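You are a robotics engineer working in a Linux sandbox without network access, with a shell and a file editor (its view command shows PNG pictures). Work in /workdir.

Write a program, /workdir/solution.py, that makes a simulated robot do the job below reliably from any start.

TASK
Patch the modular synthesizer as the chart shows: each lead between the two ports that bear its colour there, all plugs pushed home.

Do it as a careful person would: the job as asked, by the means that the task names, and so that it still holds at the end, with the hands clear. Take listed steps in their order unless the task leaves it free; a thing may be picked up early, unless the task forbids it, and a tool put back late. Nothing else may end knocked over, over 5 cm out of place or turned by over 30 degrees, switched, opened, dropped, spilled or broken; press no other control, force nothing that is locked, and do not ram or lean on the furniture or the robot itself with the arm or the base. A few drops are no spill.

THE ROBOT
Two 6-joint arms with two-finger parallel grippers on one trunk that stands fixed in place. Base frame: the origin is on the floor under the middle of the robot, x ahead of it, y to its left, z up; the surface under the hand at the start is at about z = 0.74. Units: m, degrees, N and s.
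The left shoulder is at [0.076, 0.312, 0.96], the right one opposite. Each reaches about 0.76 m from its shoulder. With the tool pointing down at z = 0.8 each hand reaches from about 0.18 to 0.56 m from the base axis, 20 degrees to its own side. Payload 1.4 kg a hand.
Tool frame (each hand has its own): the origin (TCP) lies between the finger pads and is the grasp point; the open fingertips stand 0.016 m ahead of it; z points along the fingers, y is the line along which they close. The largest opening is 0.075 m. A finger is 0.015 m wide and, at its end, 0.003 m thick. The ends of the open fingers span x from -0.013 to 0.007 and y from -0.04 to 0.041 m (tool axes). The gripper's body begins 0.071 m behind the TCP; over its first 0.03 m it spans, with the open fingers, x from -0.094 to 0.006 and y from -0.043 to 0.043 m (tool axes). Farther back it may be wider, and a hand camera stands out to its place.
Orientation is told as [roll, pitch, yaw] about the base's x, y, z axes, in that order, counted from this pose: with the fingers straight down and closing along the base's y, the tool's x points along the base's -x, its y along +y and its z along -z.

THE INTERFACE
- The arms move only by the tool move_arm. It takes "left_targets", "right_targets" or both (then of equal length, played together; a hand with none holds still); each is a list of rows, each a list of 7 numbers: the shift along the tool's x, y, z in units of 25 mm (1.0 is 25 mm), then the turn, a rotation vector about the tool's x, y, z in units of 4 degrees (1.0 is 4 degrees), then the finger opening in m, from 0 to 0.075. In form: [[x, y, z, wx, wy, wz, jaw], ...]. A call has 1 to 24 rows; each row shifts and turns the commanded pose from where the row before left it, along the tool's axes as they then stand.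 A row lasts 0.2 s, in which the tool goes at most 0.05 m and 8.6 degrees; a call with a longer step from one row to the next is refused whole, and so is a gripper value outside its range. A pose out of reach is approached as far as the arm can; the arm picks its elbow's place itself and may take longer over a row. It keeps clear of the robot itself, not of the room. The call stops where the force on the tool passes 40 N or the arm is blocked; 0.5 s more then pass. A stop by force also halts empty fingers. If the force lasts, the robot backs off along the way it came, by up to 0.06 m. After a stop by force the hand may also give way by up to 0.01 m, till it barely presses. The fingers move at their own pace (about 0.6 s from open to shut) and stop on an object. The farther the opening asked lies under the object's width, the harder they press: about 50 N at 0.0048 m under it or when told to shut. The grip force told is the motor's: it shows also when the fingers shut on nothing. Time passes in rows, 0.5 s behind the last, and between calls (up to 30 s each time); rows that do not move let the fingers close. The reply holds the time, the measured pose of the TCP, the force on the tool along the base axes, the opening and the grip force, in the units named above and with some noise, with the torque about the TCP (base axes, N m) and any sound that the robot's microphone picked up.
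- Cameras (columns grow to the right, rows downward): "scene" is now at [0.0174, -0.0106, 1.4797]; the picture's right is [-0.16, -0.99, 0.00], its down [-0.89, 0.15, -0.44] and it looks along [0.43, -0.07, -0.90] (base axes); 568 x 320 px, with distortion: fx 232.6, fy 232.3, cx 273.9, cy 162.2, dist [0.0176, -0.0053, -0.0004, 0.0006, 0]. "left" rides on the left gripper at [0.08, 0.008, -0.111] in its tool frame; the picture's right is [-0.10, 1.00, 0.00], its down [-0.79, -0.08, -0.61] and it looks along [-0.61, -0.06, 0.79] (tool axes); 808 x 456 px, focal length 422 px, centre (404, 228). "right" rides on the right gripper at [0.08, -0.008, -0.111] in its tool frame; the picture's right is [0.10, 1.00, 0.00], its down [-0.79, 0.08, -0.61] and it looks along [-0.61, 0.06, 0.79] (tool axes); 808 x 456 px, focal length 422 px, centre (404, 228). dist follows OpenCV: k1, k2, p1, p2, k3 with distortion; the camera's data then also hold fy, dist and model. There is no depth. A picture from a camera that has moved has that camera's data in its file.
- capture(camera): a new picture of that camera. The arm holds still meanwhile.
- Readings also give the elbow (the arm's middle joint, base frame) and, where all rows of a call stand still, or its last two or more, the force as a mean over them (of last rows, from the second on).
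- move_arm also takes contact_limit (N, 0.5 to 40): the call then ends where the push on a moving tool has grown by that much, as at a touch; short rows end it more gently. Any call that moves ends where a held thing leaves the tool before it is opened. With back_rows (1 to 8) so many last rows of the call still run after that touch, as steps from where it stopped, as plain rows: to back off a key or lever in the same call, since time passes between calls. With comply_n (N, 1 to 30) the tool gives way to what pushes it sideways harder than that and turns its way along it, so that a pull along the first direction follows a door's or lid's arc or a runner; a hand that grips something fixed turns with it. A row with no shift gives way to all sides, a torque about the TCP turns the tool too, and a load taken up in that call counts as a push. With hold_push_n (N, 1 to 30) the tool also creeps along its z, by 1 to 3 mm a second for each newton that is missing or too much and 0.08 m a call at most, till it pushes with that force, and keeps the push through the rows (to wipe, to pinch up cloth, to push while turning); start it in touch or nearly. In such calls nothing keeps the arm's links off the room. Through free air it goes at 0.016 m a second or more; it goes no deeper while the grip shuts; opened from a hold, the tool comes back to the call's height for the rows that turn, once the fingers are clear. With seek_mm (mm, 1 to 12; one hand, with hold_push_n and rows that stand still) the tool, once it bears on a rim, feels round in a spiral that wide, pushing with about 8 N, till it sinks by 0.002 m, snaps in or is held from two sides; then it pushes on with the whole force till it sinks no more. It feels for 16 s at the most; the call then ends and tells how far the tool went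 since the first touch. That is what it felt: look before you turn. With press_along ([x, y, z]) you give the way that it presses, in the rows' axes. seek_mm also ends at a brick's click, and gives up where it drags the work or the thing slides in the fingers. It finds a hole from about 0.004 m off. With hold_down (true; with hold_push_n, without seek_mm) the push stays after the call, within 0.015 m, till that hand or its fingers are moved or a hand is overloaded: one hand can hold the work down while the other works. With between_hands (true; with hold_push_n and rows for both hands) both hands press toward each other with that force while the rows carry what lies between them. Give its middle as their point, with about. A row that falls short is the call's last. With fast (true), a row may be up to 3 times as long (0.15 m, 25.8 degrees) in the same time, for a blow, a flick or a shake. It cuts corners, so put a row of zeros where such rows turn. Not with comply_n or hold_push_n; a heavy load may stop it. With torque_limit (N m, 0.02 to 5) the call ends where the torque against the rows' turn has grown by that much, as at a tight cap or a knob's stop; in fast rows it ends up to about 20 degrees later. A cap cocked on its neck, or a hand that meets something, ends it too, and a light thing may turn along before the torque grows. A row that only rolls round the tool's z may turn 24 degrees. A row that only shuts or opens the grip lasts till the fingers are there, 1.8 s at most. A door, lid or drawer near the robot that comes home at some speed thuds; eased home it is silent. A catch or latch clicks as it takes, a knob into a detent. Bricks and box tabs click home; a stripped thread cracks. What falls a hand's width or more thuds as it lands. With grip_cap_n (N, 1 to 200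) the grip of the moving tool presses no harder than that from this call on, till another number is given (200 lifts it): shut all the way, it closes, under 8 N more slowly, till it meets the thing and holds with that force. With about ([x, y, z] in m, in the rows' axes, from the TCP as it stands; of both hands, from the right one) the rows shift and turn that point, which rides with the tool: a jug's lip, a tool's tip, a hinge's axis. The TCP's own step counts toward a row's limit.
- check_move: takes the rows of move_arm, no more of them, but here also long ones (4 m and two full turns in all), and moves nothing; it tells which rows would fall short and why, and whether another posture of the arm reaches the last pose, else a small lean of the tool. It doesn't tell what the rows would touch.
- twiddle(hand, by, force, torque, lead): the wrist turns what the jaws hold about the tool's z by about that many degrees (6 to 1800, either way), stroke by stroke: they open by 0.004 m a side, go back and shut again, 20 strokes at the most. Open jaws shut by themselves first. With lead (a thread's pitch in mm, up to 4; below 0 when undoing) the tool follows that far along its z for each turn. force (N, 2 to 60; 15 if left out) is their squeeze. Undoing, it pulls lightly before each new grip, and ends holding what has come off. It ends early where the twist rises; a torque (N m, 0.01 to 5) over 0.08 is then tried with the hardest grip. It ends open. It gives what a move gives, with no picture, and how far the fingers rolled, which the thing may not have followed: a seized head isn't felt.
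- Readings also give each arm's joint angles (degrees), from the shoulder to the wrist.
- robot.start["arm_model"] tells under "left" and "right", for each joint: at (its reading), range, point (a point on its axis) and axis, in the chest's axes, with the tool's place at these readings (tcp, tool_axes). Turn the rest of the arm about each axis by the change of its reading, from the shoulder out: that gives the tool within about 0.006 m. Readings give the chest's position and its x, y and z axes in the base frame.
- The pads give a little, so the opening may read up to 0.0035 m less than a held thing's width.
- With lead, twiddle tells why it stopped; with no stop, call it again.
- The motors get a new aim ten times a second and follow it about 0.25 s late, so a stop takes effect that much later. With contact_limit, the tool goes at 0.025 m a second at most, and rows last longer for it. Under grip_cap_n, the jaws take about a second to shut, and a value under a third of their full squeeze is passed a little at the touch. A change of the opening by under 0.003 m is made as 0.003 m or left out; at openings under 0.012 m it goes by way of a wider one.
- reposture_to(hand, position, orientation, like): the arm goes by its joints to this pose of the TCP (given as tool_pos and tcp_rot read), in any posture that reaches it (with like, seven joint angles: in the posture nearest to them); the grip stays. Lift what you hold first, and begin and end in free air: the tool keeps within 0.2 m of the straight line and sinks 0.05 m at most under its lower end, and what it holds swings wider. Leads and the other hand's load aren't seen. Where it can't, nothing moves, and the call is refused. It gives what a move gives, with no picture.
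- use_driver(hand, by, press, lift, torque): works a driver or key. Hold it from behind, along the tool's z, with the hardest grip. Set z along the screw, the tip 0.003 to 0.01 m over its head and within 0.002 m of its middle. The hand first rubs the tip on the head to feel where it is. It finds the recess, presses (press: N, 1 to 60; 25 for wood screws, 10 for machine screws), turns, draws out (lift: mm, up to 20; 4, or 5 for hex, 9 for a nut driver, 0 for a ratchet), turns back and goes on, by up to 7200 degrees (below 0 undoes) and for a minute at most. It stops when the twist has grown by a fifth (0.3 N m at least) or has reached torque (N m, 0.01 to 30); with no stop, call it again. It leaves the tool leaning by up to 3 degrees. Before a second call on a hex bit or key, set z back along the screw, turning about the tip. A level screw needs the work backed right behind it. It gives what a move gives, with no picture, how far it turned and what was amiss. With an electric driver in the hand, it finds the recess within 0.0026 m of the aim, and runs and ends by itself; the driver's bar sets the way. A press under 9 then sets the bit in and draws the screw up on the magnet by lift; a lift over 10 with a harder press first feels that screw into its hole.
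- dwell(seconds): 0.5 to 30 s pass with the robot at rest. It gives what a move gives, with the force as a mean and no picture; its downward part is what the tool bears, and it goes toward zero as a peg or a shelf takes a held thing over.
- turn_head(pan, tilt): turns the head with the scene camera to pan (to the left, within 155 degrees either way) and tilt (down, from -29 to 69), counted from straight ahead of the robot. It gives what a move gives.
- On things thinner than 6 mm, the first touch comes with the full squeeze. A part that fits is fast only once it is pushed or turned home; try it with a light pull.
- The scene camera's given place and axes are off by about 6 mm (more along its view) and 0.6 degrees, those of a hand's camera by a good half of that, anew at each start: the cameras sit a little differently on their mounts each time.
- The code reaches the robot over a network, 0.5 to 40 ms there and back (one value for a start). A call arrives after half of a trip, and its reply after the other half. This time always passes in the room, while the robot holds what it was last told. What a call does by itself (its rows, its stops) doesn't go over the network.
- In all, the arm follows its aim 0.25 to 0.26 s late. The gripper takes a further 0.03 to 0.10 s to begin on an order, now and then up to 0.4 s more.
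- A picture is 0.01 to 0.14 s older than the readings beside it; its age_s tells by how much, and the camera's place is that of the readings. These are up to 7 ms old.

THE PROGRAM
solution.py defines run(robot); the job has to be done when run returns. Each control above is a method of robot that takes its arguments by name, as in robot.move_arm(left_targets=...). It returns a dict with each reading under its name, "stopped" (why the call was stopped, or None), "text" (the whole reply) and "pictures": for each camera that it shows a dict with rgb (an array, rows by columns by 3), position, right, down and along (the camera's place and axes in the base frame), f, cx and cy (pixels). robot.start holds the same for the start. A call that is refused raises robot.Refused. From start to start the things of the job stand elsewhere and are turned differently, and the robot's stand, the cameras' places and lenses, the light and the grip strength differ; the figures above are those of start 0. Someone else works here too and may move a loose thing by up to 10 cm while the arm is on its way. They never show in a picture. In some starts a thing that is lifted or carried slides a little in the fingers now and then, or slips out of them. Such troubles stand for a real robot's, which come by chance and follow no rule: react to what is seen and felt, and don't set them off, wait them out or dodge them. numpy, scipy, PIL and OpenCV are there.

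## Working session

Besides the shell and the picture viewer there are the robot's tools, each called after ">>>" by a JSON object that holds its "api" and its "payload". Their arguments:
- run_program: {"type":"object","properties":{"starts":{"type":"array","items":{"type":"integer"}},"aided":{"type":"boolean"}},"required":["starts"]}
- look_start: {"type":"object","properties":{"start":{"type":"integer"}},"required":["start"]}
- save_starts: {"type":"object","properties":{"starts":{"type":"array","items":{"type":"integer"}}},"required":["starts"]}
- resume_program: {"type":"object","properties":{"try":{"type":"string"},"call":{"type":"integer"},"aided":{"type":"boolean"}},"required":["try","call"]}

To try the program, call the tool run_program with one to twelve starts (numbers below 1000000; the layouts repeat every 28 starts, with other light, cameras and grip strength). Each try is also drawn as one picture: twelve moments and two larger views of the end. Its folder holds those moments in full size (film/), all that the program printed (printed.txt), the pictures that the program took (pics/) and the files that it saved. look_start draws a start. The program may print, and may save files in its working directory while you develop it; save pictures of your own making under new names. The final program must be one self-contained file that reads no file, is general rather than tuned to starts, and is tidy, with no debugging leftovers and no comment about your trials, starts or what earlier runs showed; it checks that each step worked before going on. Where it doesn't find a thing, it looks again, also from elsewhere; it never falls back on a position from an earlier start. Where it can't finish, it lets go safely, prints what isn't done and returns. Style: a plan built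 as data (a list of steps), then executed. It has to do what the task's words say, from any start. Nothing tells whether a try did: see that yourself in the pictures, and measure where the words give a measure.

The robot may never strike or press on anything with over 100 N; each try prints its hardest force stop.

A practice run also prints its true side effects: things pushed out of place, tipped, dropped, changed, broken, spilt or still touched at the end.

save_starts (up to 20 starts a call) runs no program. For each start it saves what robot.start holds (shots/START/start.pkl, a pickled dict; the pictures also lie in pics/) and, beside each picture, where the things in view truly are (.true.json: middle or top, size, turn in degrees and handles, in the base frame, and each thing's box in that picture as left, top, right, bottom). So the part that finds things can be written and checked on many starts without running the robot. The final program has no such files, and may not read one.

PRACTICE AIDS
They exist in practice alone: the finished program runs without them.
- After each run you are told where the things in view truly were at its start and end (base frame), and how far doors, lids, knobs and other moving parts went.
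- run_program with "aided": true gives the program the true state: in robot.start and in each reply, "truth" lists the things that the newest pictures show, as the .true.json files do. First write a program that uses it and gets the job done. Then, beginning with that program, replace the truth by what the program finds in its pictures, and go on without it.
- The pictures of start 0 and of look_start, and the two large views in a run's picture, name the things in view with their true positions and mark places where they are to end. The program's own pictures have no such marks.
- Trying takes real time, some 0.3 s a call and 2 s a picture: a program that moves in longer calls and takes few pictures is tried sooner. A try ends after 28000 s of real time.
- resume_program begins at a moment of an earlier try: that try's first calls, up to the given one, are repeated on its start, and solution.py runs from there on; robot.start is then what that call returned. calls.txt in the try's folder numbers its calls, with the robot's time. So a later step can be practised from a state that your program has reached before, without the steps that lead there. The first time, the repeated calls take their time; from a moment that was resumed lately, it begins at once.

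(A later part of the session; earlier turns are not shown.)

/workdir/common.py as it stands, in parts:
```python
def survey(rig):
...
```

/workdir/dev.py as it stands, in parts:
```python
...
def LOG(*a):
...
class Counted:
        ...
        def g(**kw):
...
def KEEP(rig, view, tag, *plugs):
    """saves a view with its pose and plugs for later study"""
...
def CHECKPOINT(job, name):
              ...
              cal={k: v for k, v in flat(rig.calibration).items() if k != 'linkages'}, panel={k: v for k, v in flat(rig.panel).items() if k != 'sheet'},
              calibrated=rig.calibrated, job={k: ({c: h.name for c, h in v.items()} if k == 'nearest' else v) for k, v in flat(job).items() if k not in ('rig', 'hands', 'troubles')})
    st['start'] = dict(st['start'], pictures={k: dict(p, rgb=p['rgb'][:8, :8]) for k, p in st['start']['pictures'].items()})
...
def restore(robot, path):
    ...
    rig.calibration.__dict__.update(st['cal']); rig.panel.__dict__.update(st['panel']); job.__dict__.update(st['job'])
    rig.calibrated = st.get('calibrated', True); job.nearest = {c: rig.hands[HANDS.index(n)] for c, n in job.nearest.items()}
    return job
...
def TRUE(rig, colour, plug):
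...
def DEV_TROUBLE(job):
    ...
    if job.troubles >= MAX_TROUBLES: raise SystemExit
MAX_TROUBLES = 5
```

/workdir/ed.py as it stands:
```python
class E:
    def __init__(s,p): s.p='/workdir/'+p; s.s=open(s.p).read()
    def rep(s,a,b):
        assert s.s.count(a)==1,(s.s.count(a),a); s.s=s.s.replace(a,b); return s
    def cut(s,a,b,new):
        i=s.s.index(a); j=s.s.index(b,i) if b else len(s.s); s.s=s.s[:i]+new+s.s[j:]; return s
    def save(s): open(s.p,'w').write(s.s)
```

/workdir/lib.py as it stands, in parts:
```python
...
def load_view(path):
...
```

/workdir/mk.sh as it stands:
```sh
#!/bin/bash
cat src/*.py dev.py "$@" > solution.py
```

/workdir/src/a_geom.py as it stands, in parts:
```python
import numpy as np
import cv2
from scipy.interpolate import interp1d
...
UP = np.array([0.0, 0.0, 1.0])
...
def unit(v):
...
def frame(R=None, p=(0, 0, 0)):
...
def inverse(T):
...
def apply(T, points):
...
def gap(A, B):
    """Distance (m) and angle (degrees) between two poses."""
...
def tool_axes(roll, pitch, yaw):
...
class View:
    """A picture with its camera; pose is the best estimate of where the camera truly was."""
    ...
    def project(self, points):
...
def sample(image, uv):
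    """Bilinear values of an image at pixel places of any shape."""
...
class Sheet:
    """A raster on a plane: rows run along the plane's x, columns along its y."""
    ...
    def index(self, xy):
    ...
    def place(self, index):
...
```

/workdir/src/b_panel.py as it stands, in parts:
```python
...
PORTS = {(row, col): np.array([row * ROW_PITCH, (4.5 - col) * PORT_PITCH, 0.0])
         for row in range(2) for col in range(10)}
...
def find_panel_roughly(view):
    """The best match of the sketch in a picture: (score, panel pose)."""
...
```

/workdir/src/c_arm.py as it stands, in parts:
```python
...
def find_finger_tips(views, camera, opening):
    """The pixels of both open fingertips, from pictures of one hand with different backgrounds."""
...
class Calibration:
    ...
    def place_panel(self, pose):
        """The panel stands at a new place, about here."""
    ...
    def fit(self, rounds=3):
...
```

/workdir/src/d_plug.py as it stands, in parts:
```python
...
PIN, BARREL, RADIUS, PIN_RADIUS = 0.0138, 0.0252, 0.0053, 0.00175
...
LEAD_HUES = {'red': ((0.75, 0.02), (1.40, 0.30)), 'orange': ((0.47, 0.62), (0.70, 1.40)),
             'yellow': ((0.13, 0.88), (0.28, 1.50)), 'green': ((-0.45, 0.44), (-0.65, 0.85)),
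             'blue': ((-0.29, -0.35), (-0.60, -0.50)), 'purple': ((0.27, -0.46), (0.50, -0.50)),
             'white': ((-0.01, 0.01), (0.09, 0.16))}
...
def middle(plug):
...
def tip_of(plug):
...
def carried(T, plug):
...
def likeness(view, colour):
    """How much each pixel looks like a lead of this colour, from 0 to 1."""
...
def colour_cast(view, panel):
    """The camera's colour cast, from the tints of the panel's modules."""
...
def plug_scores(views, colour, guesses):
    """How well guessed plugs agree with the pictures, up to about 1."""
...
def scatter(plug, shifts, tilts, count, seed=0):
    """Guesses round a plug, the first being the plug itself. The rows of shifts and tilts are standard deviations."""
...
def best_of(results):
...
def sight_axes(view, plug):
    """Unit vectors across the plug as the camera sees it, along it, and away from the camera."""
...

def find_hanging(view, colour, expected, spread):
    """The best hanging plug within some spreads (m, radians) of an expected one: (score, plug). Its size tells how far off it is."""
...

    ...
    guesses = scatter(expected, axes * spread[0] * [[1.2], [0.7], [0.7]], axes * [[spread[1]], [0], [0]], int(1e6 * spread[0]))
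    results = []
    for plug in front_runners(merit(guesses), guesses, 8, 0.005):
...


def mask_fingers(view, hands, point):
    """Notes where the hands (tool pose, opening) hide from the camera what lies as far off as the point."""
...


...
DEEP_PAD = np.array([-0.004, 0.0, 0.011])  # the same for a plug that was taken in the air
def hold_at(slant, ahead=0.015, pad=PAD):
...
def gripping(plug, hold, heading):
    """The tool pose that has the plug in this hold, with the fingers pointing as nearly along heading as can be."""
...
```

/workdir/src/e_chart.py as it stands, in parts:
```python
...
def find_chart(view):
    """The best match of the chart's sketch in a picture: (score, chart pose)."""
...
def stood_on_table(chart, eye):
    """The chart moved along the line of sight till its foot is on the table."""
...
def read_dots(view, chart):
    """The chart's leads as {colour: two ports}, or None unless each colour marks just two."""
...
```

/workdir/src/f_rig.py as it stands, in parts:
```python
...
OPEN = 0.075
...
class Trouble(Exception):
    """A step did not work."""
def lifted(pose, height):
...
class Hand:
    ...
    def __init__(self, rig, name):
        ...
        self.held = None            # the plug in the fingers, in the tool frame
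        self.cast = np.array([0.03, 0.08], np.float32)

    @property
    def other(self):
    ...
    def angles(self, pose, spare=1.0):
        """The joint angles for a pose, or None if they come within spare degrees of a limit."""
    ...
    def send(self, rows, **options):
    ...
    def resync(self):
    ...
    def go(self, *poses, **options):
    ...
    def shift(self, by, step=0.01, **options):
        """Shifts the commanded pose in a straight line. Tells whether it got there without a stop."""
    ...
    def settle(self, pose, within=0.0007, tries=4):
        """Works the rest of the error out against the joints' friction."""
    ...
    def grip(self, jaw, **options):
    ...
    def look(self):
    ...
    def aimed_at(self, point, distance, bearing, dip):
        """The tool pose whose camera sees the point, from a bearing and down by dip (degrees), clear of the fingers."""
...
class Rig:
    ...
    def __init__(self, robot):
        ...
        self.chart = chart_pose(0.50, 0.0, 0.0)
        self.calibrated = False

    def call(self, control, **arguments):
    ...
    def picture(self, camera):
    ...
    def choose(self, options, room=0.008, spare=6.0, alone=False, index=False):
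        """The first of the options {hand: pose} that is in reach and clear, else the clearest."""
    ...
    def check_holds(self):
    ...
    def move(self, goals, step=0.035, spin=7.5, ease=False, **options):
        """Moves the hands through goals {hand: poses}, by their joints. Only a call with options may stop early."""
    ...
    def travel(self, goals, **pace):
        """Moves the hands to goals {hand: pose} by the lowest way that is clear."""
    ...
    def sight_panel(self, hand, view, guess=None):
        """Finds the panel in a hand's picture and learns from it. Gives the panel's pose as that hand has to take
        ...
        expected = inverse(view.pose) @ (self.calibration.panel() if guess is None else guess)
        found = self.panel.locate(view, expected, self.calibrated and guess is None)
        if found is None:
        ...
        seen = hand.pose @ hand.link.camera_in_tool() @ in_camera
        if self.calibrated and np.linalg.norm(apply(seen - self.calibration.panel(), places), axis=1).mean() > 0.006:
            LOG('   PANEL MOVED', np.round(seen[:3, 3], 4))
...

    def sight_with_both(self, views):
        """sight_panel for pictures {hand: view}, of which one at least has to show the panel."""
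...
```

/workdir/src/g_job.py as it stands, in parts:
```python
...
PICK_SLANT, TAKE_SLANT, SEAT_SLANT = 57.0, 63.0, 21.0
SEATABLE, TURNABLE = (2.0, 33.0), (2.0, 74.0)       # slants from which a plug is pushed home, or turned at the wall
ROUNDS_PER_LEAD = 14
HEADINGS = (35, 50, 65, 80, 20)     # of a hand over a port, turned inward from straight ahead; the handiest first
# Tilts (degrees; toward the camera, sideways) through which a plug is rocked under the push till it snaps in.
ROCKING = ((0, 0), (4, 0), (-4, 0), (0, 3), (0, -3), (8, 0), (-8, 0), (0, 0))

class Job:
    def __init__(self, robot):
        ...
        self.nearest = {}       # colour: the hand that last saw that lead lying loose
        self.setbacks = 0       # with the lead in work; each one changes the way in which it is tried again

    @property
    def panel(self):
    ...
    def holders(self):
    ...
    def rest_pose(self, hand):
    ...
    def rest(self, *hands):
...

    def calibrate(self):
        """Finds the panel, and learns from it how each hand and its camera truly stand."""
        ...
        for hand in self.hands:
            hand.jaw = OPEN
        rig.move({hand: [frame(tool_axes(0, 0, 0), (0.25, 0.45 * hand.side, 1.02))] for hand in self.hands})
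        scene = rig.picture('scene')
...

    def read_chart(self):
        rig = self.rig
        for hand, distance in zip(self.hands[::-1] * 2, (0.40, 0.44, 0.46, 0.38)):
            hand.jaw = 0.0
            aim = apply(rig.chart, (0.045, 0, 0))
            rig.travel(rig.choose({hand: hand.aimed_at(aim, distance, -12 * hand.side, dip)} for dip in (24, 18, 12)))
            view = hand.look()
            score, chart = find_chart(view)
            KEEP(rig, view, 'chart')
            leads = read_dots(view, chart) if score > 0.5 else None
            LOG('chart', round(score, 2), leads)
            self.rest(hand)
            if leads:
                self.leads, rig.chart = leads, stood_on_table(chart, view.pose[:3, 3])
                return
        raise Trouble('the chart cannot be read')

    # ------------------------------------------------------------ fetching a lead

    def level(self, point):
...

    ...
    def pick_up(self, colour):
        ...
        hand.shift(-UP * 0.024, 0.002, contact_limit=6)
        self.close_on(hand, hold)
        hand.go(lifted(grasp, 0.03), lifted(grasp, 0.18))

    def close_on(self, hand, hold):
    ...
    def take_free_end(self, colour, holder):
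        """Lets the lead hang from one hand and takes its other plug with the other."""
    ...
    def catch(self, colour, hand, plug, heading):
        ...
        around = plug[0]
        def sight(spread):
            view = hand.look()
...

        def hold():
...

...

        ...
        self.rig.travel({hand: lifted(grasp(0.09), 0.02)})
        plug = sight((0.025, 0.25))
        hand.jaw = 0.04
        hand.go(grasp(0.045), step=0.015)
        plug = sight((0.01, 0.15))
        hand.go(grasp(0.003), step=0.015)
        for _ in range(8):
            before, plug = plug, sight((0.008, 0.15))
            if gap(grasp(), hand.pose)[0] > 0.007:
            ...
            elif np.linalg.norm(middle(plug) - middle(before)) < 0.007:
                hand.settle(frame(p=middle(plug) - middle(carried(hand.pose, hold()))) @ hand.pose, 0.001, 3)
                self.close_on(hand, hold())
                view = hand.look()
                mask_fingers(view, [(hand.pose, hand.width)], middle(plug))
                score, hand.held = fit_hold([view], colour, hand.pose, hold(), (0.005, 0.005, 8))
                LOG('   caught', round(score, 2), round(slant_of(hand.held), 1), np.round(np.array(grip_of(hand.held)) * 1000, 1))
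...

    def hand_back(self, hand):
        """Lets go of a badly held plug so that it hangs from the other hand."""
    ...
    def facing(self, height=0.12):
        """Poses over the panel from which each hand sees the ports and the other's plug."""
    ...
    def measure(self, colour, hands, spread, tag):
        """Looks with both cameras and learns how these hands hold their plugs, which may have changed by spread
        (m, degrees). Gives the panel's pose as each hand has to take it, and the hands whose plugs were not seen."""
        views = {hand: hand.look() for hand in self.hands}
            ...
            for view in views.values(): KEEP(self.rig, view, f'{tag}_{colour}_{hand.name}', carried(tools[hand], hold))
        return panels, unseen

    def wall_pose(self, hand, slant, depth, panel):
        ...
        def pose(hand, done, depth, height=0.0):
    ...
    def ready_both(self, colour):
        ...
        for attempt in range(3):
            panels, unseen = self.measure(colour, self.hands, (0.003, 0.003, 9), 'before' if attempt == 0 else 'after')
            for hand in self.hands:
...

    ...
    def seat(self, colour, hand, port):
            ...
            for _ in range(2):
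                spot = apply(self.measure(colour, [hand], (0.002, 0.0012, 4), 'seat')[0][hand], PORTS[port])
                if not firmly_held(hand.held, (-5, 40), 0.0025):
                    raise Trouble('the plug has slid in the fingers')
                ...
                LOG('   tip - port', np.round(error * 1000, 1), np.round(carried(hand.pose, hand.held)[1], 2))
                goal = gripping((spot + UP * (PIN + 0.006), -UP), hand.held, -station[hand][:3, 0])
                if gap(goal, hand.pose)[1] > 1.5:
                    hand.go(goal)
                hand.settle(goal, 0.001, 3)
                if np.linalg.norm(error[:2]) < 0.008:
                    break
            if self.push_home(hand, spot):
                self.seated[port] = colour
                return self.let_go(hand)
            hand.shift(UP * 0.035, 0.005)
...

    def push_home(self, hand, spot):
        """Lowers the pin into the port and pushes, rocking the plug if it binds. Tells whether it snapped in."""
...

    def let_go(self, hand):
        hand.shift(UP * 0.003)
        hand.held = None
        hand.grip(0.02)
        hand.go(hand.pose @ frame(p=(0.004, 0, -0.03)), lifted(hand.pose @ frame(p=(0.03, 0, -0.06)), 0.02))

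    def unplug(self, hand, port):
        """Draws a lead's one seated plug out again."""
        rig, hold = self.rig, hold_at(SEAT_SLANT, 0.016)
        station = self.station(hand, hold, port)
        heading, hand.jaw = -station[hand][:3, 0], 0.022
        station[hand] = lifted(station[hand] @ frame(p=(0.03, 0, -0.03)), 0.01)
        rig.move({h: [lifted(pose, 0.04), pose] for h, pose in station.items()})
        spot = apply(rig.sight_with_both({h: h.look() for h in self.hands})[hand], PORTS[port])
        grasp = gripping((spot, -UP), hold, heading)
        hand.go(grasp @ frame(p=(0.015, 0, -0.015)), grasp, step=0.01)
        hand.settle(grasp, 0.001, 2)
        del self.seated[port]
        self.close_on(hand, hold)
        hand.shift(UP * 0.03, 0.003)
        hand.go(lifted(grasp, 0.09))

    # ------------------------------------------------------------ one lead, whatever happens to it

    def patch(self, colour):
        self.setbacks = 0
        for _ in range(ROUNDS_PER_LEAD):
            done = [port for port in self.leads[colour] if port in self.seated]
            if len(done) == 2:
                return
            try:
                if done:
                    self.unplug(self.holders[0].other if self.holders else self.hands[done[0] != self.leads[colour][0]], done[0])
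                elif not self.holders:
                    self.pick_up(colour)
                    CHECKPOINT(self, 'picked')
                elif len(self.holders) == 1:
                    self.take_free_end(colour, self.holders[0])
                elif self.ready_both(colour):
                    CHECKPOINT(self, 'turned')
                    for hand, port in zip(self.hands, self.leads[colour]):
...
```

```bash
cd /workdir && python - <<'EOF'
from ed import E
e=E('src/g_job.py')
e.cut("# Tilts (degrees; toward","class Job",'''# Pushes on a plug till it snaps in: the force (N), and the tilts (degrees) toward the camera and sideways.
PUSHES = ((24, 0, 0), (30, 0, 0), (30, -4, 0), (30, 4, 0), (30, 0, 3), (30, 0, -3), (30, -7, 0), (24, 0, 0))


''')
e.rep('''                goal = gripping((spot + UP * (PIN + 0.006), -UP), hand.held, -station[hand][:3, 0])
                if gap(goal, hand.pose)[1] > 1.5:
                    hand.go(goal)
                hand.settle(goal, 0.001, 3)
                if np.linalg.norm(error[:2]) < 0.008:
                    break
''','''                if np.linalg.norm(error[:2]) < 0.008:
                    break
                hand.go(gripping((spot + UP * 0.024, -UP), hand.held, -station[hand][:3, 0]))
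            self.lower_pin(hand, spot, -station[hand][:3, 0])
''')
e.cut("    def push_home(","    def let_go(",'''    def lower_pin(self, hand, spot, heading):
        """Lowers the pin till it touches; where that is beside the port's mouth, it aims anew."""
        aim = spot - 0.0005 * heading * (1, 1, 0)
        for retry in range(3):
            goal = gripping((aim + UP * (PIN + 0.006), -UP), hand.held, heading)
            if retry:
                hand.shift(UP * 0.007)
            if gap(goal, hand.pose)[1] > 1.5:
                hand.go(goal)
            hand.settle(goal, 0.001, 3)
            hand.shift(-UP * (PIN + 0.008), 0.002, contact_limit=8)
            miss = tip_of(carried(hand.pose, hand.held)) - spot
            LOG('   nose', round((miss[2] + PIN) * 1000, 1), np.round(miss * 1000, 1))
            if miss[2] < -0.002 or np.linalg.norm(miss[:2]) < 0.0012:
                return
            aim = aim - 0.6 * np.clip(miss, -0.003, 0.003) * (1, 1, 0)

    def push_home(self, hand, spot):
        """Feels the pin into the port and pushes, rocking the plug if it binds. Tells whether it snapped in."""
        def depth():
            return spot[2] - tip_of(carried(hand.pose, hand.held))[2]

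        def push(rows, force, **options):
            down = [float(v) for v in -UP @ hand.pose[:3, :3]]
            reply = hand.send(rows, hold_push_n=force, press_along=down, **options)
            hand.resync()
            self.rig.check_holds()
            LOG('   nose', round((PIN - depth()) * 1000, 1), 'snap' in reply['text'])
            return 'snap' in reply['text']

        if depth() < 0.0025:
            if push([[0.0] * 7] * 4, PUSHES[0][0], seek_mm=6):
                return True
            if depth() < 0.006:
                return False
        for before, now in zip(PUSHES[:1] + PUSHES, PUSHES):
            _, pitch, lean = np.subtract(now, before) / 4 / 6
            rows = [[0.0] * 7] * 2 + [[0, 0, 0, float(lean), float(pitch), 0, 0]] * 6
            if push(rows, now[0], about=[float(v) for v in hand.held[0]]):
                return True
        return False

''')
e.cut("        def sight(spread):","        hand.jaw = OPEN\n        self.rig.travel({hand: lifted(grasp",'''        hold = hold_at(TAKE_SLANT, 0.0165, DEEP_PAD)

        def sight(spread):
            view = hand.look()
            mask_fingers(view, [(hand.pose, hand.width)], middle(plug))
            score, found = find_hanging(view, colour, middle(plug), spread)
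            LOG('   hanging', round(score, 2), np.round((found[0] - around) * 1000, 1), np.round(found[1], 2), np.round((middle(carried(inverse(hand.pose), found)) - middle(hold)) * 1000, 1), TRUE(self.rig, colour, found))
            KEEP(self.rig, view, 'hang_' + colour, found)
            if score < 0.4:
                raise Trouble('the hanging plug is not to be seen')
            return found

        def grasp(short=0.0):
            way = unit(plug[1] - heading * (plug[1] @ heading))
            return gripping((middle(plug) + way * BARREL / 2 - short * heading, way), hold, heading)

''')
e.rep("sight((0.025, 0.25))","sight(0.025)").rep("sight((0.01, 0.15))","sight(0.01)").rep("sight((0.008, 0.15))","sight(0.008)")
e.rep("middle(carried(hand.pose, hold()))","middle(carried(hand.pose, hold))").rep("self.close_on(hand, hold())","self.close_on(hand, hold)").rep("hand.pose, hold(), (0.005, 0.005, 8))","hand.pose, hold, (0.005, 0.005, 8))")
e.rep('''        hand.go(lifted(grasp, 0.03), lifted(grasp, 0.18))
''','''        hand.go(*(lifted(grasp, height) for height in (0.03, 0.10, 0.18) if hand.angles(lifted(grasp, height)) is not None))
''')
e.save()
e=E('src/d_plug.py')
e.cut("def find_hanging(","    results = []",'''def find_hanging(view, colour, centre, spread):
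    """The best hanging plug within about a spread (m) of a point: (score, plug). Its size tells how far off it is."""
    def merit(guesses):
        doubts = np.c_[(middle(guesses) - centre) / spread, (guesses[1] + UP) / 0.15]
        return plug_scores([view], colour, guesses) - 0.02 * np.linalg.norm(doubts, axis=1)

    expected = centre - UP * BARREL / 2, -UP
    axes = sight_axes(view, expected)
    guesses = scatter(expected, axes * spread * [[1.2], [0.7], [0.7]], axes * [[0.15], [0], [0]], int(1e6 * spread))
''').save()
EOF
cat > x2.py <<'EOF'

def run(robot):
    job = restore(robot, '/workdir/runs/037_start2/ck_121_over.pkl'); rig = job.rig
    LOG('======= orange')
    for hand, port in zip(job.hands, job.leads['orange']): job.seat('orange', hand, port)
EOF
./mk.sh x2.py; grep -B3 -A6 'TROUBLE green a pose' runs/037_start1/log.txt | cut -c1-140 | tail -5;  grep -A14 'TROUBLE green a pose' runs/037_start1/log.txt | cut -c1-140 | tail -9
```

```text
#223 move_arm t=284.6 {'grip_cap_n': 200} L 1 [0.2702, 0.3923, 0.9948] F[-0.3, 0.2, -0.5] w0.0229/0.1  
#224 move_arm t=285.3 {'grip_cap_n': 200} R 1 [0.4478, -0.3411, 0.769] F[0.7, -1.3, -0.2] w0.0097/52.3  
#225 move_arm t=287.4  L 7 [0.2702, 0.3923, 0.9948] F[-0.2, 0.2, -0.4] w0.0229/0.0 R 7 [0.4496, -0.3404, 0.8882] F[5.1, -3.5, -0.2] w0.0097/
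   arrived [[0.0, 0.0], [1.7, 0.2]]
   travel 0.124 [1]
   travel 0.124 [1]
#226 move_arm t=288.1  L 1 [0.2696, 0.3945, 0.9975] F[0.2, -1.4, 0.1] w0.0229/0.1  
   arrived [[0.9, 0.4]]
#227 move_arm t=293.0  R 22 [0.3494, -0.1526, 1.1978] F[-0.2, -0.8, -1.6] w0.0097/52.9  
   arrived [[6.0, 0.8]]
   travel 0.029 [1]
#228 move_arm t=297.4  L 19 [0.2865, -0.1429, 0.9573] F[-0.1, 2.0, -0.3] w0.075/0.1  
   arrived [[1.9, 0.3]]
#229 capture left
```

>>> {"api": "resume_program", "payload": {"try": "037_start2", "call": 121, "aided": true}}

```text
start 2: the program ran to its end; ended at 200 s after 22 calls; force stops 0; side effects: none; picture: runs/039_start2/film.png
truly, at the start (base frame, m): red patch lead middle [0.383, 0.348, 0.751]; red plug middle [0.345, 0.258, 0.754], turned 19.0 degrees; red plug middle [0.382, 0.25, 0.754], turned 78.0 degrees; orange patch lead middle [0.455, 0.334, 0.751]; orange plug middle [0.416, 0.243, 0.754], turned 26.0 degrees; orange plug middle [0.453, 0.235, 0.754], turned 149.0 degrees; yellow patch lead middle [0.389, -0.452, 0.751]; yellow plug middle [0.382, -0.354, 0.754], turned 85.0 degrees; yellow plug middle [0.42, -0.358, 0.754], turned 136.0 degrees; green patch lead middle [0.458, -0.461, 0.751]; green plug middle [0.451, -0.362, 0.754], turned 157.0 degrees; green plug middle [0.489, -0.367, 0.754], turned 14.0 degrees; blue patch lead middle [0.314, 0.364, 0.751]; blue plug middle [0.275, 0.273, 0.754], turned 26.0 degrees; blue plug middle [0.312, 0.265, 0.754], turned 38.0 degrees; purple patch lead middle [0.25, -0.435, 0.751]
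truly, at the end (base frame, m): red patch lead middle [0.421, 0.052, 0.813]; red plug middle [0.366, 0.083, 0.799], turned 134.0 degrees; red plug middle [0.397, 0.019, 0.799], turned 94.0 degrees; orange patch lead middle [0.425, 0.029, 0.824]; orange plug middle [0.403, 0.08, 0.799], turned 154.0 degrees; orange plug middle [0.359, -0.008, 0.799], turned 92.0 degrees; green plug middle [0.489, -0.367, 0.754], turned 14.0 degrees; blue patch lead middle [0.314, 0.364, 0.751]; blue plug middle [0.275, 0.273, 0.754], turned 78.0 degrees; blue plug middle [0.312, 0.265, 0.755], turned 133.0 degrees; purple patch lead middle [0.25, -0.435, 0.751]; purple plug middle [0.243, -0.337, 0.754], turned 85.0 degrees; purple plug middle [0.281, -0.342, 0.754], turned 136.0 degrees; white patch lead middle [0.319, -0.444, 0.751]; white plug middle [0.312, -0.345, 0.754], turned 157.0 degrees; modular synthesizer middle [0.395, -0.057, 0.77], turned -95.0 degrees
```

```bash
cd /workdir && cat > lf.sh <<'EOF'
#!/bin/bash
# filter for raw log excerpts
grep -v 'capture\|settle\|arrived\|panel [lr].*[0-9]\|CHECKPOINT\|   travel' | sed 's/move_arm //; s/{.hold_push_n.: \([0-9]*\)[^}]*}/PUSH\1/; s/stopped in row [0-9]* ([a-z]* hand): //; s/the force on the tool changed.*/TOUCH/; s/ true d.*tilt/ T/' | cut -c1-${1:-170}
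EOF
chmod +x lf.sh; cat runs/039*/log.txt | ./lf.sh
```

```text
======= orange
#122 t=177.3  L 5 [0.3926, 0.0922, 0.8325] F[-0.2, 0.3, 2.4] w0.0096/59.9 R 5 [0.4101, -0.0771, 0.8728] F[0.3, 0.7, 2.1] w0.0096/59.9  
   hold left 0.59 [-0.7 -0.1 26.4] 24.4 [14.5  2.9] tilt 0.3 T 1
   tip - port [-1.   0.4 12.7] [ 0.  0. -1.]
#125 t=179.1  L 1 [0.393, 0.0932, 0.8257] F[-0.7, 0.0, 2.6] w0.0096/59.7  
#126 t=179.8  L 1 [0.3928, 0.0923, 0.825] F[-2.3, 1.6, 0.3] w0.0096/60.2  
#127 t=181.5 {'contact_limit': 8} L 11 [0.3938, 0.0911, 0.8184] F[-0.7, 0.6, 1.1] w0.0096/60.2 TOUCH
   nose 12.3 [ 0.2 -0.8 -1.5]
#128 t=184.5 PUSH24 L 4 [0.3927, 0.0907, 0.8058] F[-2.0, 1.7, 2.5] w0.0096/60.2 it sank and bears again, or is held from two sides; the commanded pose is now th ['the lef
   nose -0.0 True
#129 t=185.2  L 1 [0.393, 0.0908, 0.8064] F[1.0, -1.1, -1.3] w0.0096/60.3  
#130 t=186.2  L 1 [0.3942, 0.0911, 0.8069] F[0.3, 1.7, 1.9] w0.0195/0.1  
#131 t=187.4  L 3 [0.3529, 0.1218, 0.8663] F[1.6, 0.0, -1.2] w0.0198/0.1  
#132 t=188.9  L 5 [0.3581, 0.1466, 0.875] F[0.1, 0.2, 1.2] w0.0198/0.0 R 5 [0.3579, -0.0251, 0.8251] F[-0.4, 0.2, 1.7] w0.0096/60.1  
   hold right 0.73 [ 3.3  0.1 23.1] 33.9 [13.2  0.1] tilt 2.1 T 3
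   tip - port [-1.1 -6.4  8.1] [-0.03 -0.02 -1.  ]
#135 t=190.8  R 1 [0.3577, -0.0255, 0.8193] F[-0.2, -0.3, 0.3] w0.0096/60.5  
#136 t=191.6  R 1 [0.3596, -0.0183, 0.823] F[-2.7, -2.8, 1.0] w0.0096/60.3  
#137 t=192.3  R 1 [0.3576, -0.0202, 0.821] F[1.9, 1.3, -1.6] w0.0096/59.6  
#138 t=193.1  R 1 [0.3586, -0.0184, 0.823] F[-0.4, -1.6, -1.5] w0.0096/60.4  
#139 t=195.4 {'contact_limit': 8} R 11 [0.358, -0.0182, 0.8107] F[2.0, 3.1, -0.9] w0.0096/60.1 TOUCH
   nose 7.8 [-0.4  0.5 -6. ]
#140 t=197.6 PUSH24 R 8 [0.358, -0.0196, 0.8002] F[-10.4, -9.5, 26.2] w0.0096/60.1  ['heard: snap']
   nose -2.6 True
#141 t=198.3  R 1 [0.3583, -0.0197, 0.8017] F[-6.8, -4.8, 15.8] w0.0096/60.1  
#142 t=199.3  R 1 [0.3579, -0.0189, 0.7988] F[-3.4, -3.3, 8.8] w0.0195/0.0  
#143 t=200.4  R 3 [0.3121, -0.0472, 0.8453] F[1.9, 2.0, -0.9] w0.0198/0.1  
```

```bash
cd /workdir && ls runs/037_start*/v*_end* | tr '\n' ' '; python show.py 037_start6 '*_end' 3 808 456 0.55
```

```text
runs/037_start1/v0446_end.pkl runs/037_start1/v0448_end.pkl runs/037_start2/v0549_end.pkl runs/037_start2/v0551_end.pkl runs/037_start2/v0553_end.pkl runs/037_start2/v0556_end.pkl runs/037_start2/v0558_end.pkl runs/037_start2/v0560_end.pkl runs/037_start3/v0508_end.pkl runs/037_start3/v0510_end.pkl runs/037_start4/v0490_end.pkl runs/037_start4/v0492_end.pkl runs/037_start6/v0468_end.pkl runs/037_start6/v0470_end.pkl runs/037_start6/v0472_end.pkl runs/037_start6/v0475_end.pkl runs/037_start6/v0477_end.pkl runs/037_start6/v0479_end.pkl runs/037_start7/v0490_end.pkl runs/037_start7/v0492_end.pkl 
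```

View /workdir/view/a.png

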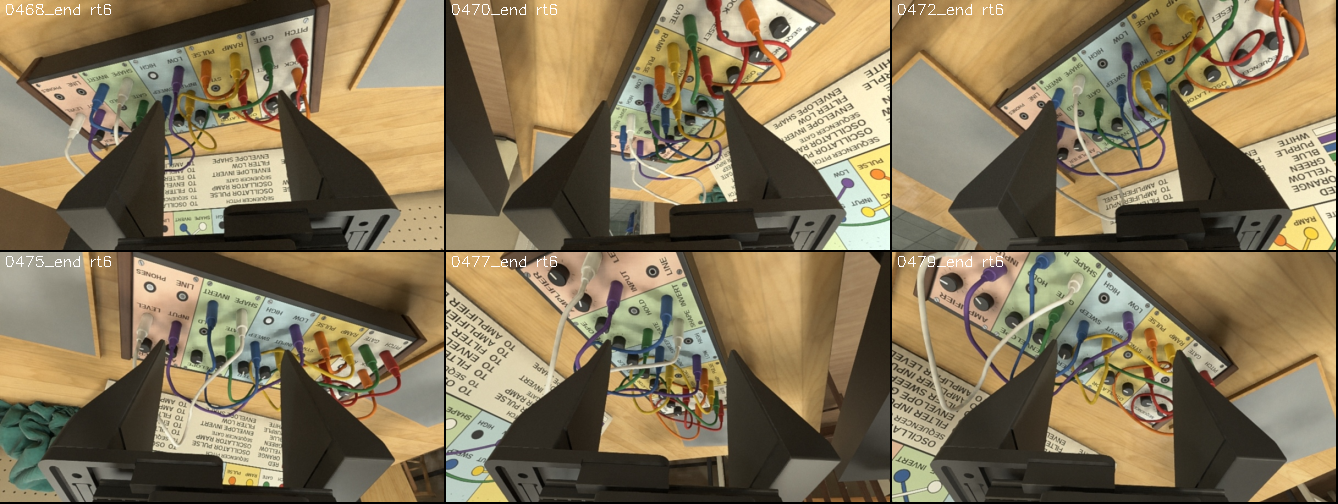

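```bash
cd /workdir && cat > t17.py <<'EOF'
from lib import *
import sys
leads={'red':((0,0),(1,2)),'orange':((1,0),(0,3)),'yellow':((0,2),(1,4)),'green':((0,1),(1,6)),'blue':((1,5),(0,7)),'purple':((0,4),(1,8)),'white':((0,6),(1,9))}
for f in sorted(glob.glob('runs/037_start[26]/v*_end.pkl')):
    v=load_view(f); P=v.meta['panel']; k=int(np.argmin([np.linalg.norm((t@c)[:3,3]-v.pose[:3,3]) for (t,w),c in zip(v.meta['tools'],v.meta['cams'])]))
    tool=v.pose@inverse(v.meta['cams'][k]); out=[]; false=[]
    for c,ports in leads.items():
        for port in ports:
            spot=apply(P,PORTS[port]); mask_fingers(v,[(tool,0.075)],spot)
            hs=np.arange(-.002,.009,.001); g=(spot+np.outer(hs,UP),np.tile(-UP,(len(hs),1)))
            s=plug_scores([v],c,g); out.append(f'{s.max():.2f}@{hs[s.argmax()]*1000:.0f}')
            false.append(max(plug_scores([v],c,(g[0][2:4]-spot+apply(P,PORTS[p]),g[1][2:4])).max() for p in ((0,5),(0,8),(0,9),(1,1),(1,3),(1,7))))
    print(f[14:21],*out,'false %.2f'%max(false))
EOF
python t17.py
```

```text
2/v0549 0.65@0 0.56@0 0.57@4 0.65@0 0.57@0 0.49@0 0.67@0 0.54@0 0.40@0 0.70@0 0.69@0 0.57@0 0.44@0 0.54@1 false 0.22
2/v0551 0.54@0 0.63@0 0.71@1 0.64@0 0.57@0 0.43@-1 0.65@0 0.49@0 0.62@0 0.51@0 0.67@0 0.59@-1 0.54@0 0.32@0 false 0.22
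2/v0553 0.00@-2 0.41@0 0.60@1 0.62@-2 0.57@-1 0.47@4 0.00@-2 0.68@0 0.42@0 0.64@0 0.62@-1 0.48@0 0.54@3 0.00@-2 false 0.32
2/v0556 0.67@0 0.22@0 0.37@3 0.67@0 0.61@0 0.25@-1 0.69@0 0.60@0 0.66@-1 0.68@0 0.69@0 0.71@-1 0.40@0 0.46@1 false 0.18
2/v0558 0.05@8 0.18@0 0.26@3 0.58@0 0.56@0 0.40@6 0.34@0 0.48@0 0.49@-1 0.71@0 0.69@0 0.69@0 0.41@0 0.49@0 false 0.25
2/v0560 0.57@0 0.36@-1 0.00@-2 0.60@0 0.51@-1 0.30@2 0.50@-1 0.52@0 0.66@-1 0.66@0 0.66@0 0.66@-1 0.59@1 0.55@1 false 0.28
6/v0468 0.64@0 0.34@0 0.49@-1 0.63@0 0.57@0 0.52@0 0.64@0 0.60@0 0.54@0 0.66@0 0.64@0 0.57@0 0.46@0 0.47@1 false 0.28
6/v0470 0.63@0 0.61@0 0.73@0 0.61@0 0.57@0 0.48@0 0.63@0 0.46@0 0.68@0 0.52@0 0.67@0 0.54@-1 0.54@0 0.31@0 false 0.16
6/v0472 0.00@-2 0.40@1 0.34@0 0.63@-2 0.58@-1 0.55@-1 0.14@1 0.67@0 0.63@0 0.61@-1 0.62@0 0.32@-2 0.54@2 0.00@-2 false 0.30
6/v0475 0.64@0 0.13@6 0.51@-1 0.61@0 0.55@0 0.52@-1 0.72@0 0.58@-1 0.63@-1 0.65@0 0.65@0 0.67@-1 0.40@0 0.43@1 false 0.26
6/v0477 0.37@0 0.30@-1 0.29@-1 0.49@0 0.47@0 0.45@6 0.39@0 0.49@0 0.45@0 0.67@0 0.65@0 0.65@0 0.33@0 0.58@0 false 0.27
6/v0479 0.46@-2 0.37@4 0.00@-2 0.61@0 0.50@0 0.26@2 0.12@0 0.53@0 0.63@-1 0.61@0 0.65@0 0.66@-1 0.54@2 0.45@0 false 0.29
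```

```bash
cd /workdir && cat > t18.py <<'EOF'
from lib import *
import sys
ims=[]
for f,port in (('037_start2/v0549_end',(1,0)),('037_start2/v0551_end',(1,0)),('037_start2/v0553_end',(1,0)),('037_start2/v0123_seat_orange_left',(1,0)),('037_start2/v0123_seat_orange_left+',(1,0)),('037_start2/v0226_seat_orange_left',(1,0))):
    v=load_view('runs/'+f+'.pkl'); c=v.project(apply(v.meta['panel'],PORTS[port]+UP*.01))
    im=cv2.getRectSubPix(v.rgb,(105,130),tuple(map(float,c)))[::-1,::-1,::-1]; ims.append(cv2.resize(im,None,fx=2,fy=2,interpolation=cv2.INTER_CUBIC))
cv2.imwrite('view/a.png',np.hstack(ims))
EOF
python t18.py; python - <<'EOF'
import pickle,glob
for f in ['/workdir/runs/037_start2/v0551_end.pkl','/workdir/runs/037_start6/v0470_end.pkl']:
    print([(n[:3],round(c[2],4),t) for n,c,t in pickle.load(open(f,'rb'))['truth']][-14:])
EOF
```

```text
[('gre', np.float64(0.799), 0), ('gre', np.float64(0.799), 0), ('blu', np.float64(0.799), 0), ('blu', np.float64(0.799), 0), ('red', np.float64(0.799), 0), ('red', np.float64(0.799), 0), ('ora', np.float64(0.8), 0), ('ora', np.float64(0.799), 0), ('yel', np.float64(0.799), 0), ('yel', np.float64(0.799), 0), ('gre', np.float64(0.799), 0), ('gre', np.float64(0.799), 0), ('blu', np.float64(0.799), 0), ('blu', np.float64(0.799), 0)]
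[('gre', np.float64(0.799), 0), ('gre', np.float64(0.799), 0), ('blu', np.float64(0.799), 0), ('blu', np.float64(0.799), 0), ('red', np.float64(0.799), 0), ('red', np.float64(0.799), 0), ('ora', np.float64(0.799), 0), ('ora', np.float64(0.799), 0), ('yel', np.float64(0.799), 0), ('yel', np.float64(0.799), 0), ('gre', np.float64(0.799), 0), ('gre', np.float64(0.799), 0), ('blu', np.float64(0.799), 0), ('blu', np.float64(0.799), 0)]
```

View /workdir/view/a.png

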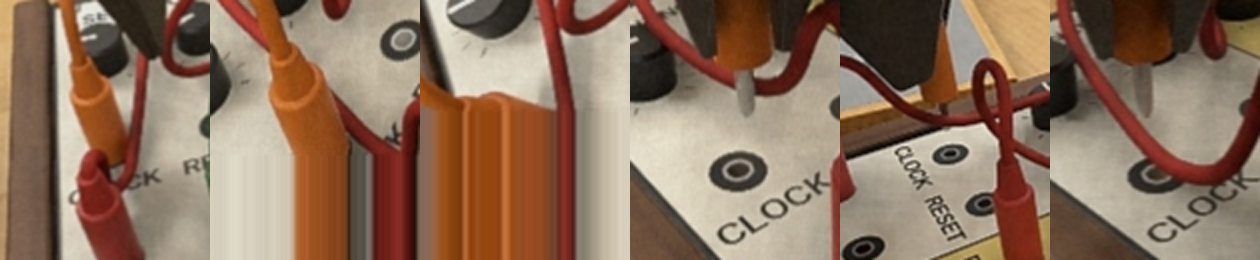

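```bash
cd /workdir && python - <<'EOF'
from ed import E
e=E('src/d_plug.py')
e.rep('''def mask_fingers(view''','''def find_standing(view, colour, spot):
    """The best plug that stands in the port at a spot: (score, how far it is from home)."""
    heights = np.arange(-0.001, 0.0105, 0.0005)
    scores = plug_scores([view], colour, (spot + np.outer(heights, UP), np.tile(-UP, (len(heights), 1))))
    scores -= 12 * np.abs(heights)
    return scores.max(), heights[scores.argmax()]


def cord_across(view, colours, spot):
    """The way in which to brush a cord of these colours off the port at a spot; None if none lies there."""
    offsets = Sheet(-0.009, 0.009, -0.009, 0.009, 0.0005).points.reshape(-1, 3)
    offsets = offsets[np.linalg.norm(offsets, axis=1) < 0.009]
    uv = view.project(spot + offsets + UP * 0.002)
    covered = [offsets[sample(likeness(view, colour) * view.free, uv) > 0.7, :2] for colour in colours]
    cord = max(covered, key=len, default=[])
    LOG('   cord', len(cord))
    if len(cord) < 80:
        return None
    across = np.linalg.eigh(np.cov(cord.T))[1][:, 0]
    return np.r_[across * np.copysign(1, across @ cord.mean(0)), 0]


def mask_fingers(view''')
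e.save()

e=E('src/g_job.py')
e.cut("    def calibrate(self):","    def read_chart(",'''    def survey(self):
        """Finds the panel and the chart roughly, with the head's camera."""
        rig = self.rig
        for hand in self.hands:
            hand.jaw = OPEN
        rig.move({hand: [frame(tool_axes(0, 0, 0), (0.25, 0.45 * hand.side, 1.02))] for hand in self.hands})
        if self.setbacks:
            rig.call('turn_head', pan=(0, 20, -20)[self.setbacks % 3], tilt=60)
        scene = rig.picture('scene')
        (panel_score, panel), (chart_score, chart) = find_panel_roughly(scene), find_chart(scene)
        LOG('survey', round(panel_score, 2), round(chart_score, 2))
        if panel_score < 0.4 or chart_score < 0.3:
            raise Trouble('the synthesizer or its chart is not to be seen')
        rig.calibration.place_panel(panel)
        rig.chart = stood_on_table(chart, scene.pose[:3, 3])

    def calibrate(self, hand):
        """Learns from the panel how a hand and its camera truly stand."""
        rig, views, sightings = self.rig, [], 0
        if self.setbacks:
            self.survey()
        for y, distance, bearing, dip in ((0, .28, 0, 56), (-.05, .22, -35, 55), (.06, .2, -80, 62),
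                                          (0, .24, -10, 42), (.05, .22, 20, 60)):
            hand.go(hand.aimed_at(apply(self.panel, (0.03, y * hand.side, 0)), distance, bearing * hand.side, dip))
            views.append(hand.look())
            seen = rig.sight_panel(hand, views[-1], None if sightings else find_panel_roughly(views[-1])[1]) is not None
            if seen and not sightings:
                hand.cast = colour_cast(views[-1], self.panel)
            sightings += seen
        LOG('cast', hand.cast, sightings)
        if sightings < 4:
            raise Trouble('the panel is not seen clearly enough')
        tips = find_finger_tips(views, hand.link.camera, hand.width) or []
        rig.calibration.tips[hand.name] = [(corner, (uv - views[0].c) / views[0].f) for corner, uv in tips]
        rig.calibration.fit()
        hand.calibrated = True
        self.rest(hand)

''')
e.cut("    def read_chart(","    # ------------------------------------------------------------ fetching",'''    def read_chart(self):
        rig, hand = self.rig, self.hands[1 - self.setbacks % 2]
        if self.setbacks > 1:
            scene = rig.picture('scene')
            rig.chart = stood_on_table(find_chart(scene)[1], scene.pose[:3, 3])
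        aim, distance = apply(rig.chart, (0.045, 0, 0)), (0.40, 0.44, 0.46, 0.38)[self.setbacks % 4]
        hand.jaw = 0.0
        rig.travel(rig.choose({hand: hand.aimed_at(aim, distance, -12 * hand.side, dip)} for dip in (24, 18, 12)))
        view = hand.look()
        self.rest(hand)
        score, chart = find_chart(view)
        KEEP(rig, view, 'chart')
        self.leads = read_dots(view, chart) if score > 0.5 else None
        LOG('chart', round(score, 2), self.leads)
        if not self.leads:
            raise Trouble('the chart cannot be read')
        rig.chart = stood_on_table(chart, view.pose[:3, 3])

''')
e.rep("        self.setbacks = 0       # with the lead in work; each one changes the way in which it is tried again\n","        self.setbacks = 0       # in the step in work; each one changes the way in which it is tried again\n")
e.rep("        return panels, unseen\n","        return views, panels, unseen\n")
e.rep('''Gives the panel's pose as each hand has to take it, and the hands whose plugs were not seen."""''','''Gives the views, the panel as each hand has to take it, and the hands whose plugs were not seen."""''')
e.rep("            panels, unseen = self.measure(","            _, panels, unseen = self.measure(")
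e.rep("                spot = apply(self.measure(colour, [hand], (0.002, 0.0012, 4), 'seat')[0][hand], PORTS[port])\n","                views, panels, _ = self.measure(colour, [hand], (0.002, 0.0012, 4), 'seat')\n                spot = apply(panels[hand], PORTS[port])\n")
e.rep('''            self.lower_pin(hand, spot, -station[hand][:3, 0])
''','''            if attempt:
                aside = cord_across(views[hand], set(self.seated.values()), apply(self.panel, PORTS[port]))
                if aside is not None:
                    self.brush(hand, spot, aside)
            self.lower_pin(hand, spot, -station[hand][:3, 0])
''')
e.rep('''    def lower_pin(self''','''    def brush(self, hand, spot, way):
        """Brushes a cord off a port with the held plug's pin."""
        for along, height in ((-0.007, 0.008), (-0.007, 0.0015), (0.003, 0.0015), (0.013, 0.0012), (0.009, 0.008)):
            miss = spot + along * way + height * UP - tip_of(carried(hand.pose, hand.held))
            hand.settle(frame(p=miss) @ hand.pose, 0.001, 2)

    def lower_pin(self''')
e.cut("    def let_go(",None,'''    def let_go(self, hand):
        """Takes the push off a seated plug, opens and draws back."""
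        push = self.rig.reply[hand.name + '_ft_force'][2]
        hand.shift(UP * np.clip((push - 3) / 3500, 0.0002, 0.006))
        hand.held = None
        hand.grip(0.02)
        hand.go(hand.pose @ frame(p=(0.004, 0, -0.03)), lifted(hand.pose @ frame(p=(0.03, 0, -0.06)), 0.02))

    def regrip(self, hand, port, height=0.0):
        """Grips the plug that stands in a port, so far from home. Gives the port's place."""
        rig, hold = self.rig, hold_at(SEAT_SLANT, 0.016)
        station = self.station(hand, hold, port)
        heading, hand.jaw = -station[hand][:3, 0], 0.022
        station[hand] = lifted(station[hand] @ frame(p=(0.03, 0, -0.03)), 0.01)
        rig.move({h: [lifted(pose, 0.04), pose] for h, pose in station.items()})
        spot = apply(rig.sight_with_both({h: h.look() for h in self.hands})[hand], PORTS[port])
        grasp = gripping((spot + UP * height, -UP), hold, heading)
        hand.go(grasp @ frame(p=(0.015, 0, -0.015)), grasp, step=0.01)
        hand.settle(grasp, 0.001, 2)
        self.close_on(hand, hold)
        return spot

    def unplug(self, hand, port):
        """Draws a lead's one seated plug out again."""
        self.regrip(hand, port)
        del self.seated[port]
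        hand.shift(UP * 0.03, 0.003)
        hand.resync()
        hand.go(lifted(hand.pose, 0.06))

    # ------------------------------------------------------------ one lead, whatever has happened to it

    def patch(self, colour):
        ports = self.leads.get(colour, ())
        for _ in range(12):
            done = [port for port in ports if port in self.seated]
            if len(done) == len(ports):
                return
            if done:
                self.unplug(self.holders[0].other if self.holders else self.hands[ports.index(done[0])], done[0])
            elif not self.holders:
                self.pick_up(colour)
                CHECKPOINT(self, 'picked')
            elif len(self.holders) == 1:
                self.take_free_end(colour, self.holders[0])
            elif self.ready_both(colour):
                CHECKPOINT(self, 'turned')
                for hand, port in zip(self.hands, ports):
                    self.seat(colour, hand, port)
                    CHECKPOINT(self, 'seated')
        raise Trouble('the plugs cannot be got into a good hold')

    # ------------------------------------------------------------ checking the work

    def faults(self):
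        """Looks at the plugs that went in. Gives {port: height} of those not seen home; no height if not seen at all."""
        rig, doubtful = self.rig, dict.fromkeys(self.seated, (0.36, None))
        for y, bearing, dip in ((0.06, -10, 50), (0.09, -45, 50), (0.06, 20, 56)):
            for hand in self.hands:
                if not any(PORTS[port][1] * hand.side > 0 for port in doubtful):
                    continue
                aim, hand.jaw = apply(self.panel, (0.035, y * hand.side, 0.01)), 0.0
                rig.travel(rig.choose({hand: hand.aimed_at(aim, 0.25, bearing * hand.side, dip + more),
                                       hand.other: self.rest_pose(hand.other)} for more in (0, 6, -6, 12)))
                view = hand.look()
                rig.sight_with_both({hand: view})
                KEEP(rig, view, 'end')
                for port in list(doubtful):
                    spot = apply(self.panel, PORTS[port])
                    mask_fingers(view, [(hand.pose, hand.width)], spot)
                    score, height = find_standing(view, self.seated[port], spot)
                    LOG('   standing', port, self.seated[port], round(score, 2), round(height * 1000, 1))
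                    doubtful[port] = best_of([doubtful[port], (score, height)])
                    if score > 0.36 and height < 0.002:
                        del doubtful[port]
        self.rest()
        return {port: height for port, (_, height) in doubtful.items()}

    def inspect(self):
        """Checks that every plug is still home, and mends what is not."""
        faults = self.faults()
        LOG('faults', faults)
        for port, height in faults.items():
            colour = self.seated.pop(port)
            if height is not None:
                hand = self.hands[self.leads[colour].index(port)]
                if self.push_home(hand, self.regrip(hand, port, height)):
                    self.seated[port] = colour
                self.let_go(hand)
        for colour, ports in self.leads.items():
            if set(ports) & set(faults):
                self.patch(colour)
        if faults:
            raise Trouble('a plug had come loose')

    # ------------------------------------------------------------ after trouble

    def back_off(self):
        """Grips firmly what is held, frees the empty fingers and rises clear."""
        for hand in self.hands:
            hand.resync()
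            hand.grip(0.0 if hand.held is not None else max(hand.jaw, 0.022), grip_cap_n=200)
        self.rig.move({h: [lifted(h.pose, np.clip(0.92 - h.pose[2, 3], 0, 0.12))] for h in self.hands}, step=0.02)

    def put_down(self):
        """Lays what is held on the table beside the case; on the panel if the lead's other end is in."""
        if len(self.holders) == 2:
            self.hand_back(self.hands[1])
        for hand in self.holders:
            if len(self.seated) % 2:
                hand.go(self.facing(0.06)[hand], step=0.02)
            else:
                low = frame(tool_axes(0, -30, -80 * hand.side), (0.34, self.panel[1, 3] + 0.24 * hand.side, 0.785))
                self.rig.travel({hand: frame(p=(0, 0.12 * hand.side, 0.22)) @ low, hand.other: self.rest_pose(hand.other)})
                hand.go(low, step=0.02)
            hand.held = None
            hand.grip(0.03)
            hand.go(lifted(hand.pose, 0.08))


# ---------------------------------------------------------------- the plan

Step = namedtuple('Step', 'name action arguments tries vital')


def make_plan(job):
    plan = [Step('find the synthesizer', job.survey, (), 4, True)]
    plan += [Step(f'gauge the {hand.name} arm', job.calibrate, (hand,), 3, True) for hand in job.hands[::-1]]
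    plan += [Step('read the chart', job.read_chart, (), 6, True)]
    plan += [Step(f'patch the {colour} lead', job.patch, (colour,), 10, False) for colour in LEAD_HUES]
    plan += [Step('check that all plugs are home', job.inspect, (), 3, False)]
    return plan


def attempt(action, *arguments):
    """Carries out an action. Gives the trouble that ended it, or None."""
    try:
        action(*arguments)
    except Trouble as trouble:
        LOG('TROUBLE', trouble)
        return trouble
    return None


def execute(job, step):
    """Tries a step till it has worked. Tells whether it has."""
    LOG('=======', step.arguments[0] if step.action == job.patch else step.name)
    for job.setbacks in range(step.tries):
        trouble = attempt(step.action, *step.arguments)
        if trouble is None:
            CHECKPOINT(job, 'done')
            return True
        DEV_TROUBLE(job)
        attempt(job.back_off)
    print(f'Not done: {step.name}, because {trouble}.')
    return False


def run(robot):
    job = Job(Counted(robot))
    plan = make_plan(job)
    for k, step in enumerate(plan):
        if not execute(job, step):
            attempt(job.put_down)
            if step.vital or job.holders:
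                print('Not done either:', ', '.join(later.name for later in plan[k + 1:]))
                break
    attempt(job.rest)
''')
e.rep("ROUNDS_PER_LEAD = 14\n","")
e.save()
e=E('src/a_geom.py'); e.rep("import numpy as np\n","from collections import namedtuple\n\nimport numpy as np\n").save()
e=E('src/f_rig.py')
e.rep("        self.calibrated = False\n","").rep("        self.cast = np.array([0.03, 0.08], np.float32)\n","        self.cast = np.array([0.03, 0.08], np.float32)\n        self.calibrated = False\n")
e.rep("self.calibrated and guess is None","hand.calibrated and guess is None").rep("if self.calibrated and np.linalg","if hand.calibrated and np.linalg").save()
e=E('dev.py')
e.rep("calibrated=rig.calibrated, ","").rep("    rig.calibrated = st.get('calibrated', True); job.nearest","    for h in rig.hands: h.calibrated = True\n    job.nearest").rep("MAX_TROUBLES = 5","MAX_TROUBLES = 12").save()
EOF
: > x1.py
cat > t19.py <<'EOF'
from lib import *
import lib
for f in sorted(glob.glob('runs/037_start2/v0[12]*_seat_orange_left.pkl'))+sorted(glob.glob('runs/037_start7/v0[23]*_seat_green_left.pkl')):
    v=load_view(f); port=(1,0) if 'orange' in f else (0,1); spot=apply(v.meta['panel'],PORTS[port]); mask_fingers(v,[(v.pose@inverse(v.meta['cams'][0]),.0097)],spot)
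    print(f[10:],end=''); print('      ',cord_across(v,['red'] if 'orange' in f else ['red','orange','yellow'],spot))
import pickle
ps=[];cs=[]
for s in range(0,28):
    v=View(pickle.load(open(f'shots/{s}/start.pkl','rb'))['pictures']['scene']); ps.append(find_panel_roughly(v)[0]); cs.append(find_chart(v)[0])
print(np.sort(ps)); print(np.sort(cs))
EOF
python t19.py
```

```text
tart2/v0123_seat_orange_left.pkl   cord 0
       None
tart2/v0138_seat_orange_left.pkl   cord 206
       [-0.216 -0.976  0.   ]
tart2/v0147_seat_orange_left.pkl   cord 184
       [-0.192 -0.981  0.   ]
tart2/v0167_seat_orange_left.pkl   cord 244
       [-0.053 -0.999  0.   ]
tart2/v0177_seat_orange_left.pkl   cord 260
       [-0.064 -0.998  0.   ]
tart2/v0193_seat_orange_left.pkl   cord 306
       [-0.148 -0.989  0.   ]
tart2/v0196_seat_orange_left.pkl   cord 367
       [-0.143 -0.99   0.   ]
tart2/v0226_seat_orange_left.pkl   cord 268
       [ 0.019 -1.     0.   ]
tart7/v0259_seat_green_left.pkl   cord 0
       None
tart7/v0268_seat_green_left.pkl   cord 0
       None
tart7/v0276_seat_green_left.pkl   cord 0
       None
tart7/v0289_seat_green_left.pkl   cord 0
       None
[0.636 0.694 0.703 0.707 0.719 0.722 0.723 0.75  0.786 0.792 0.804 0.808 0.808 0.817 0.818 0.818 0.822 0.823 0.834 0.845 0.846 0.85  0.85  0.86  0.869 0.882 0.889 0.905]
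[0.43  0.448 0.451 0.462 0.466 0.466 0.468 0.469 0.478 0.495 0.554 0.556 0.561 0.565 0.586 0.587 0.604 0.64  0.651 0.663 0.671 0.689 0.727 0.735 0.743 0.797 0.9   0.901]
```

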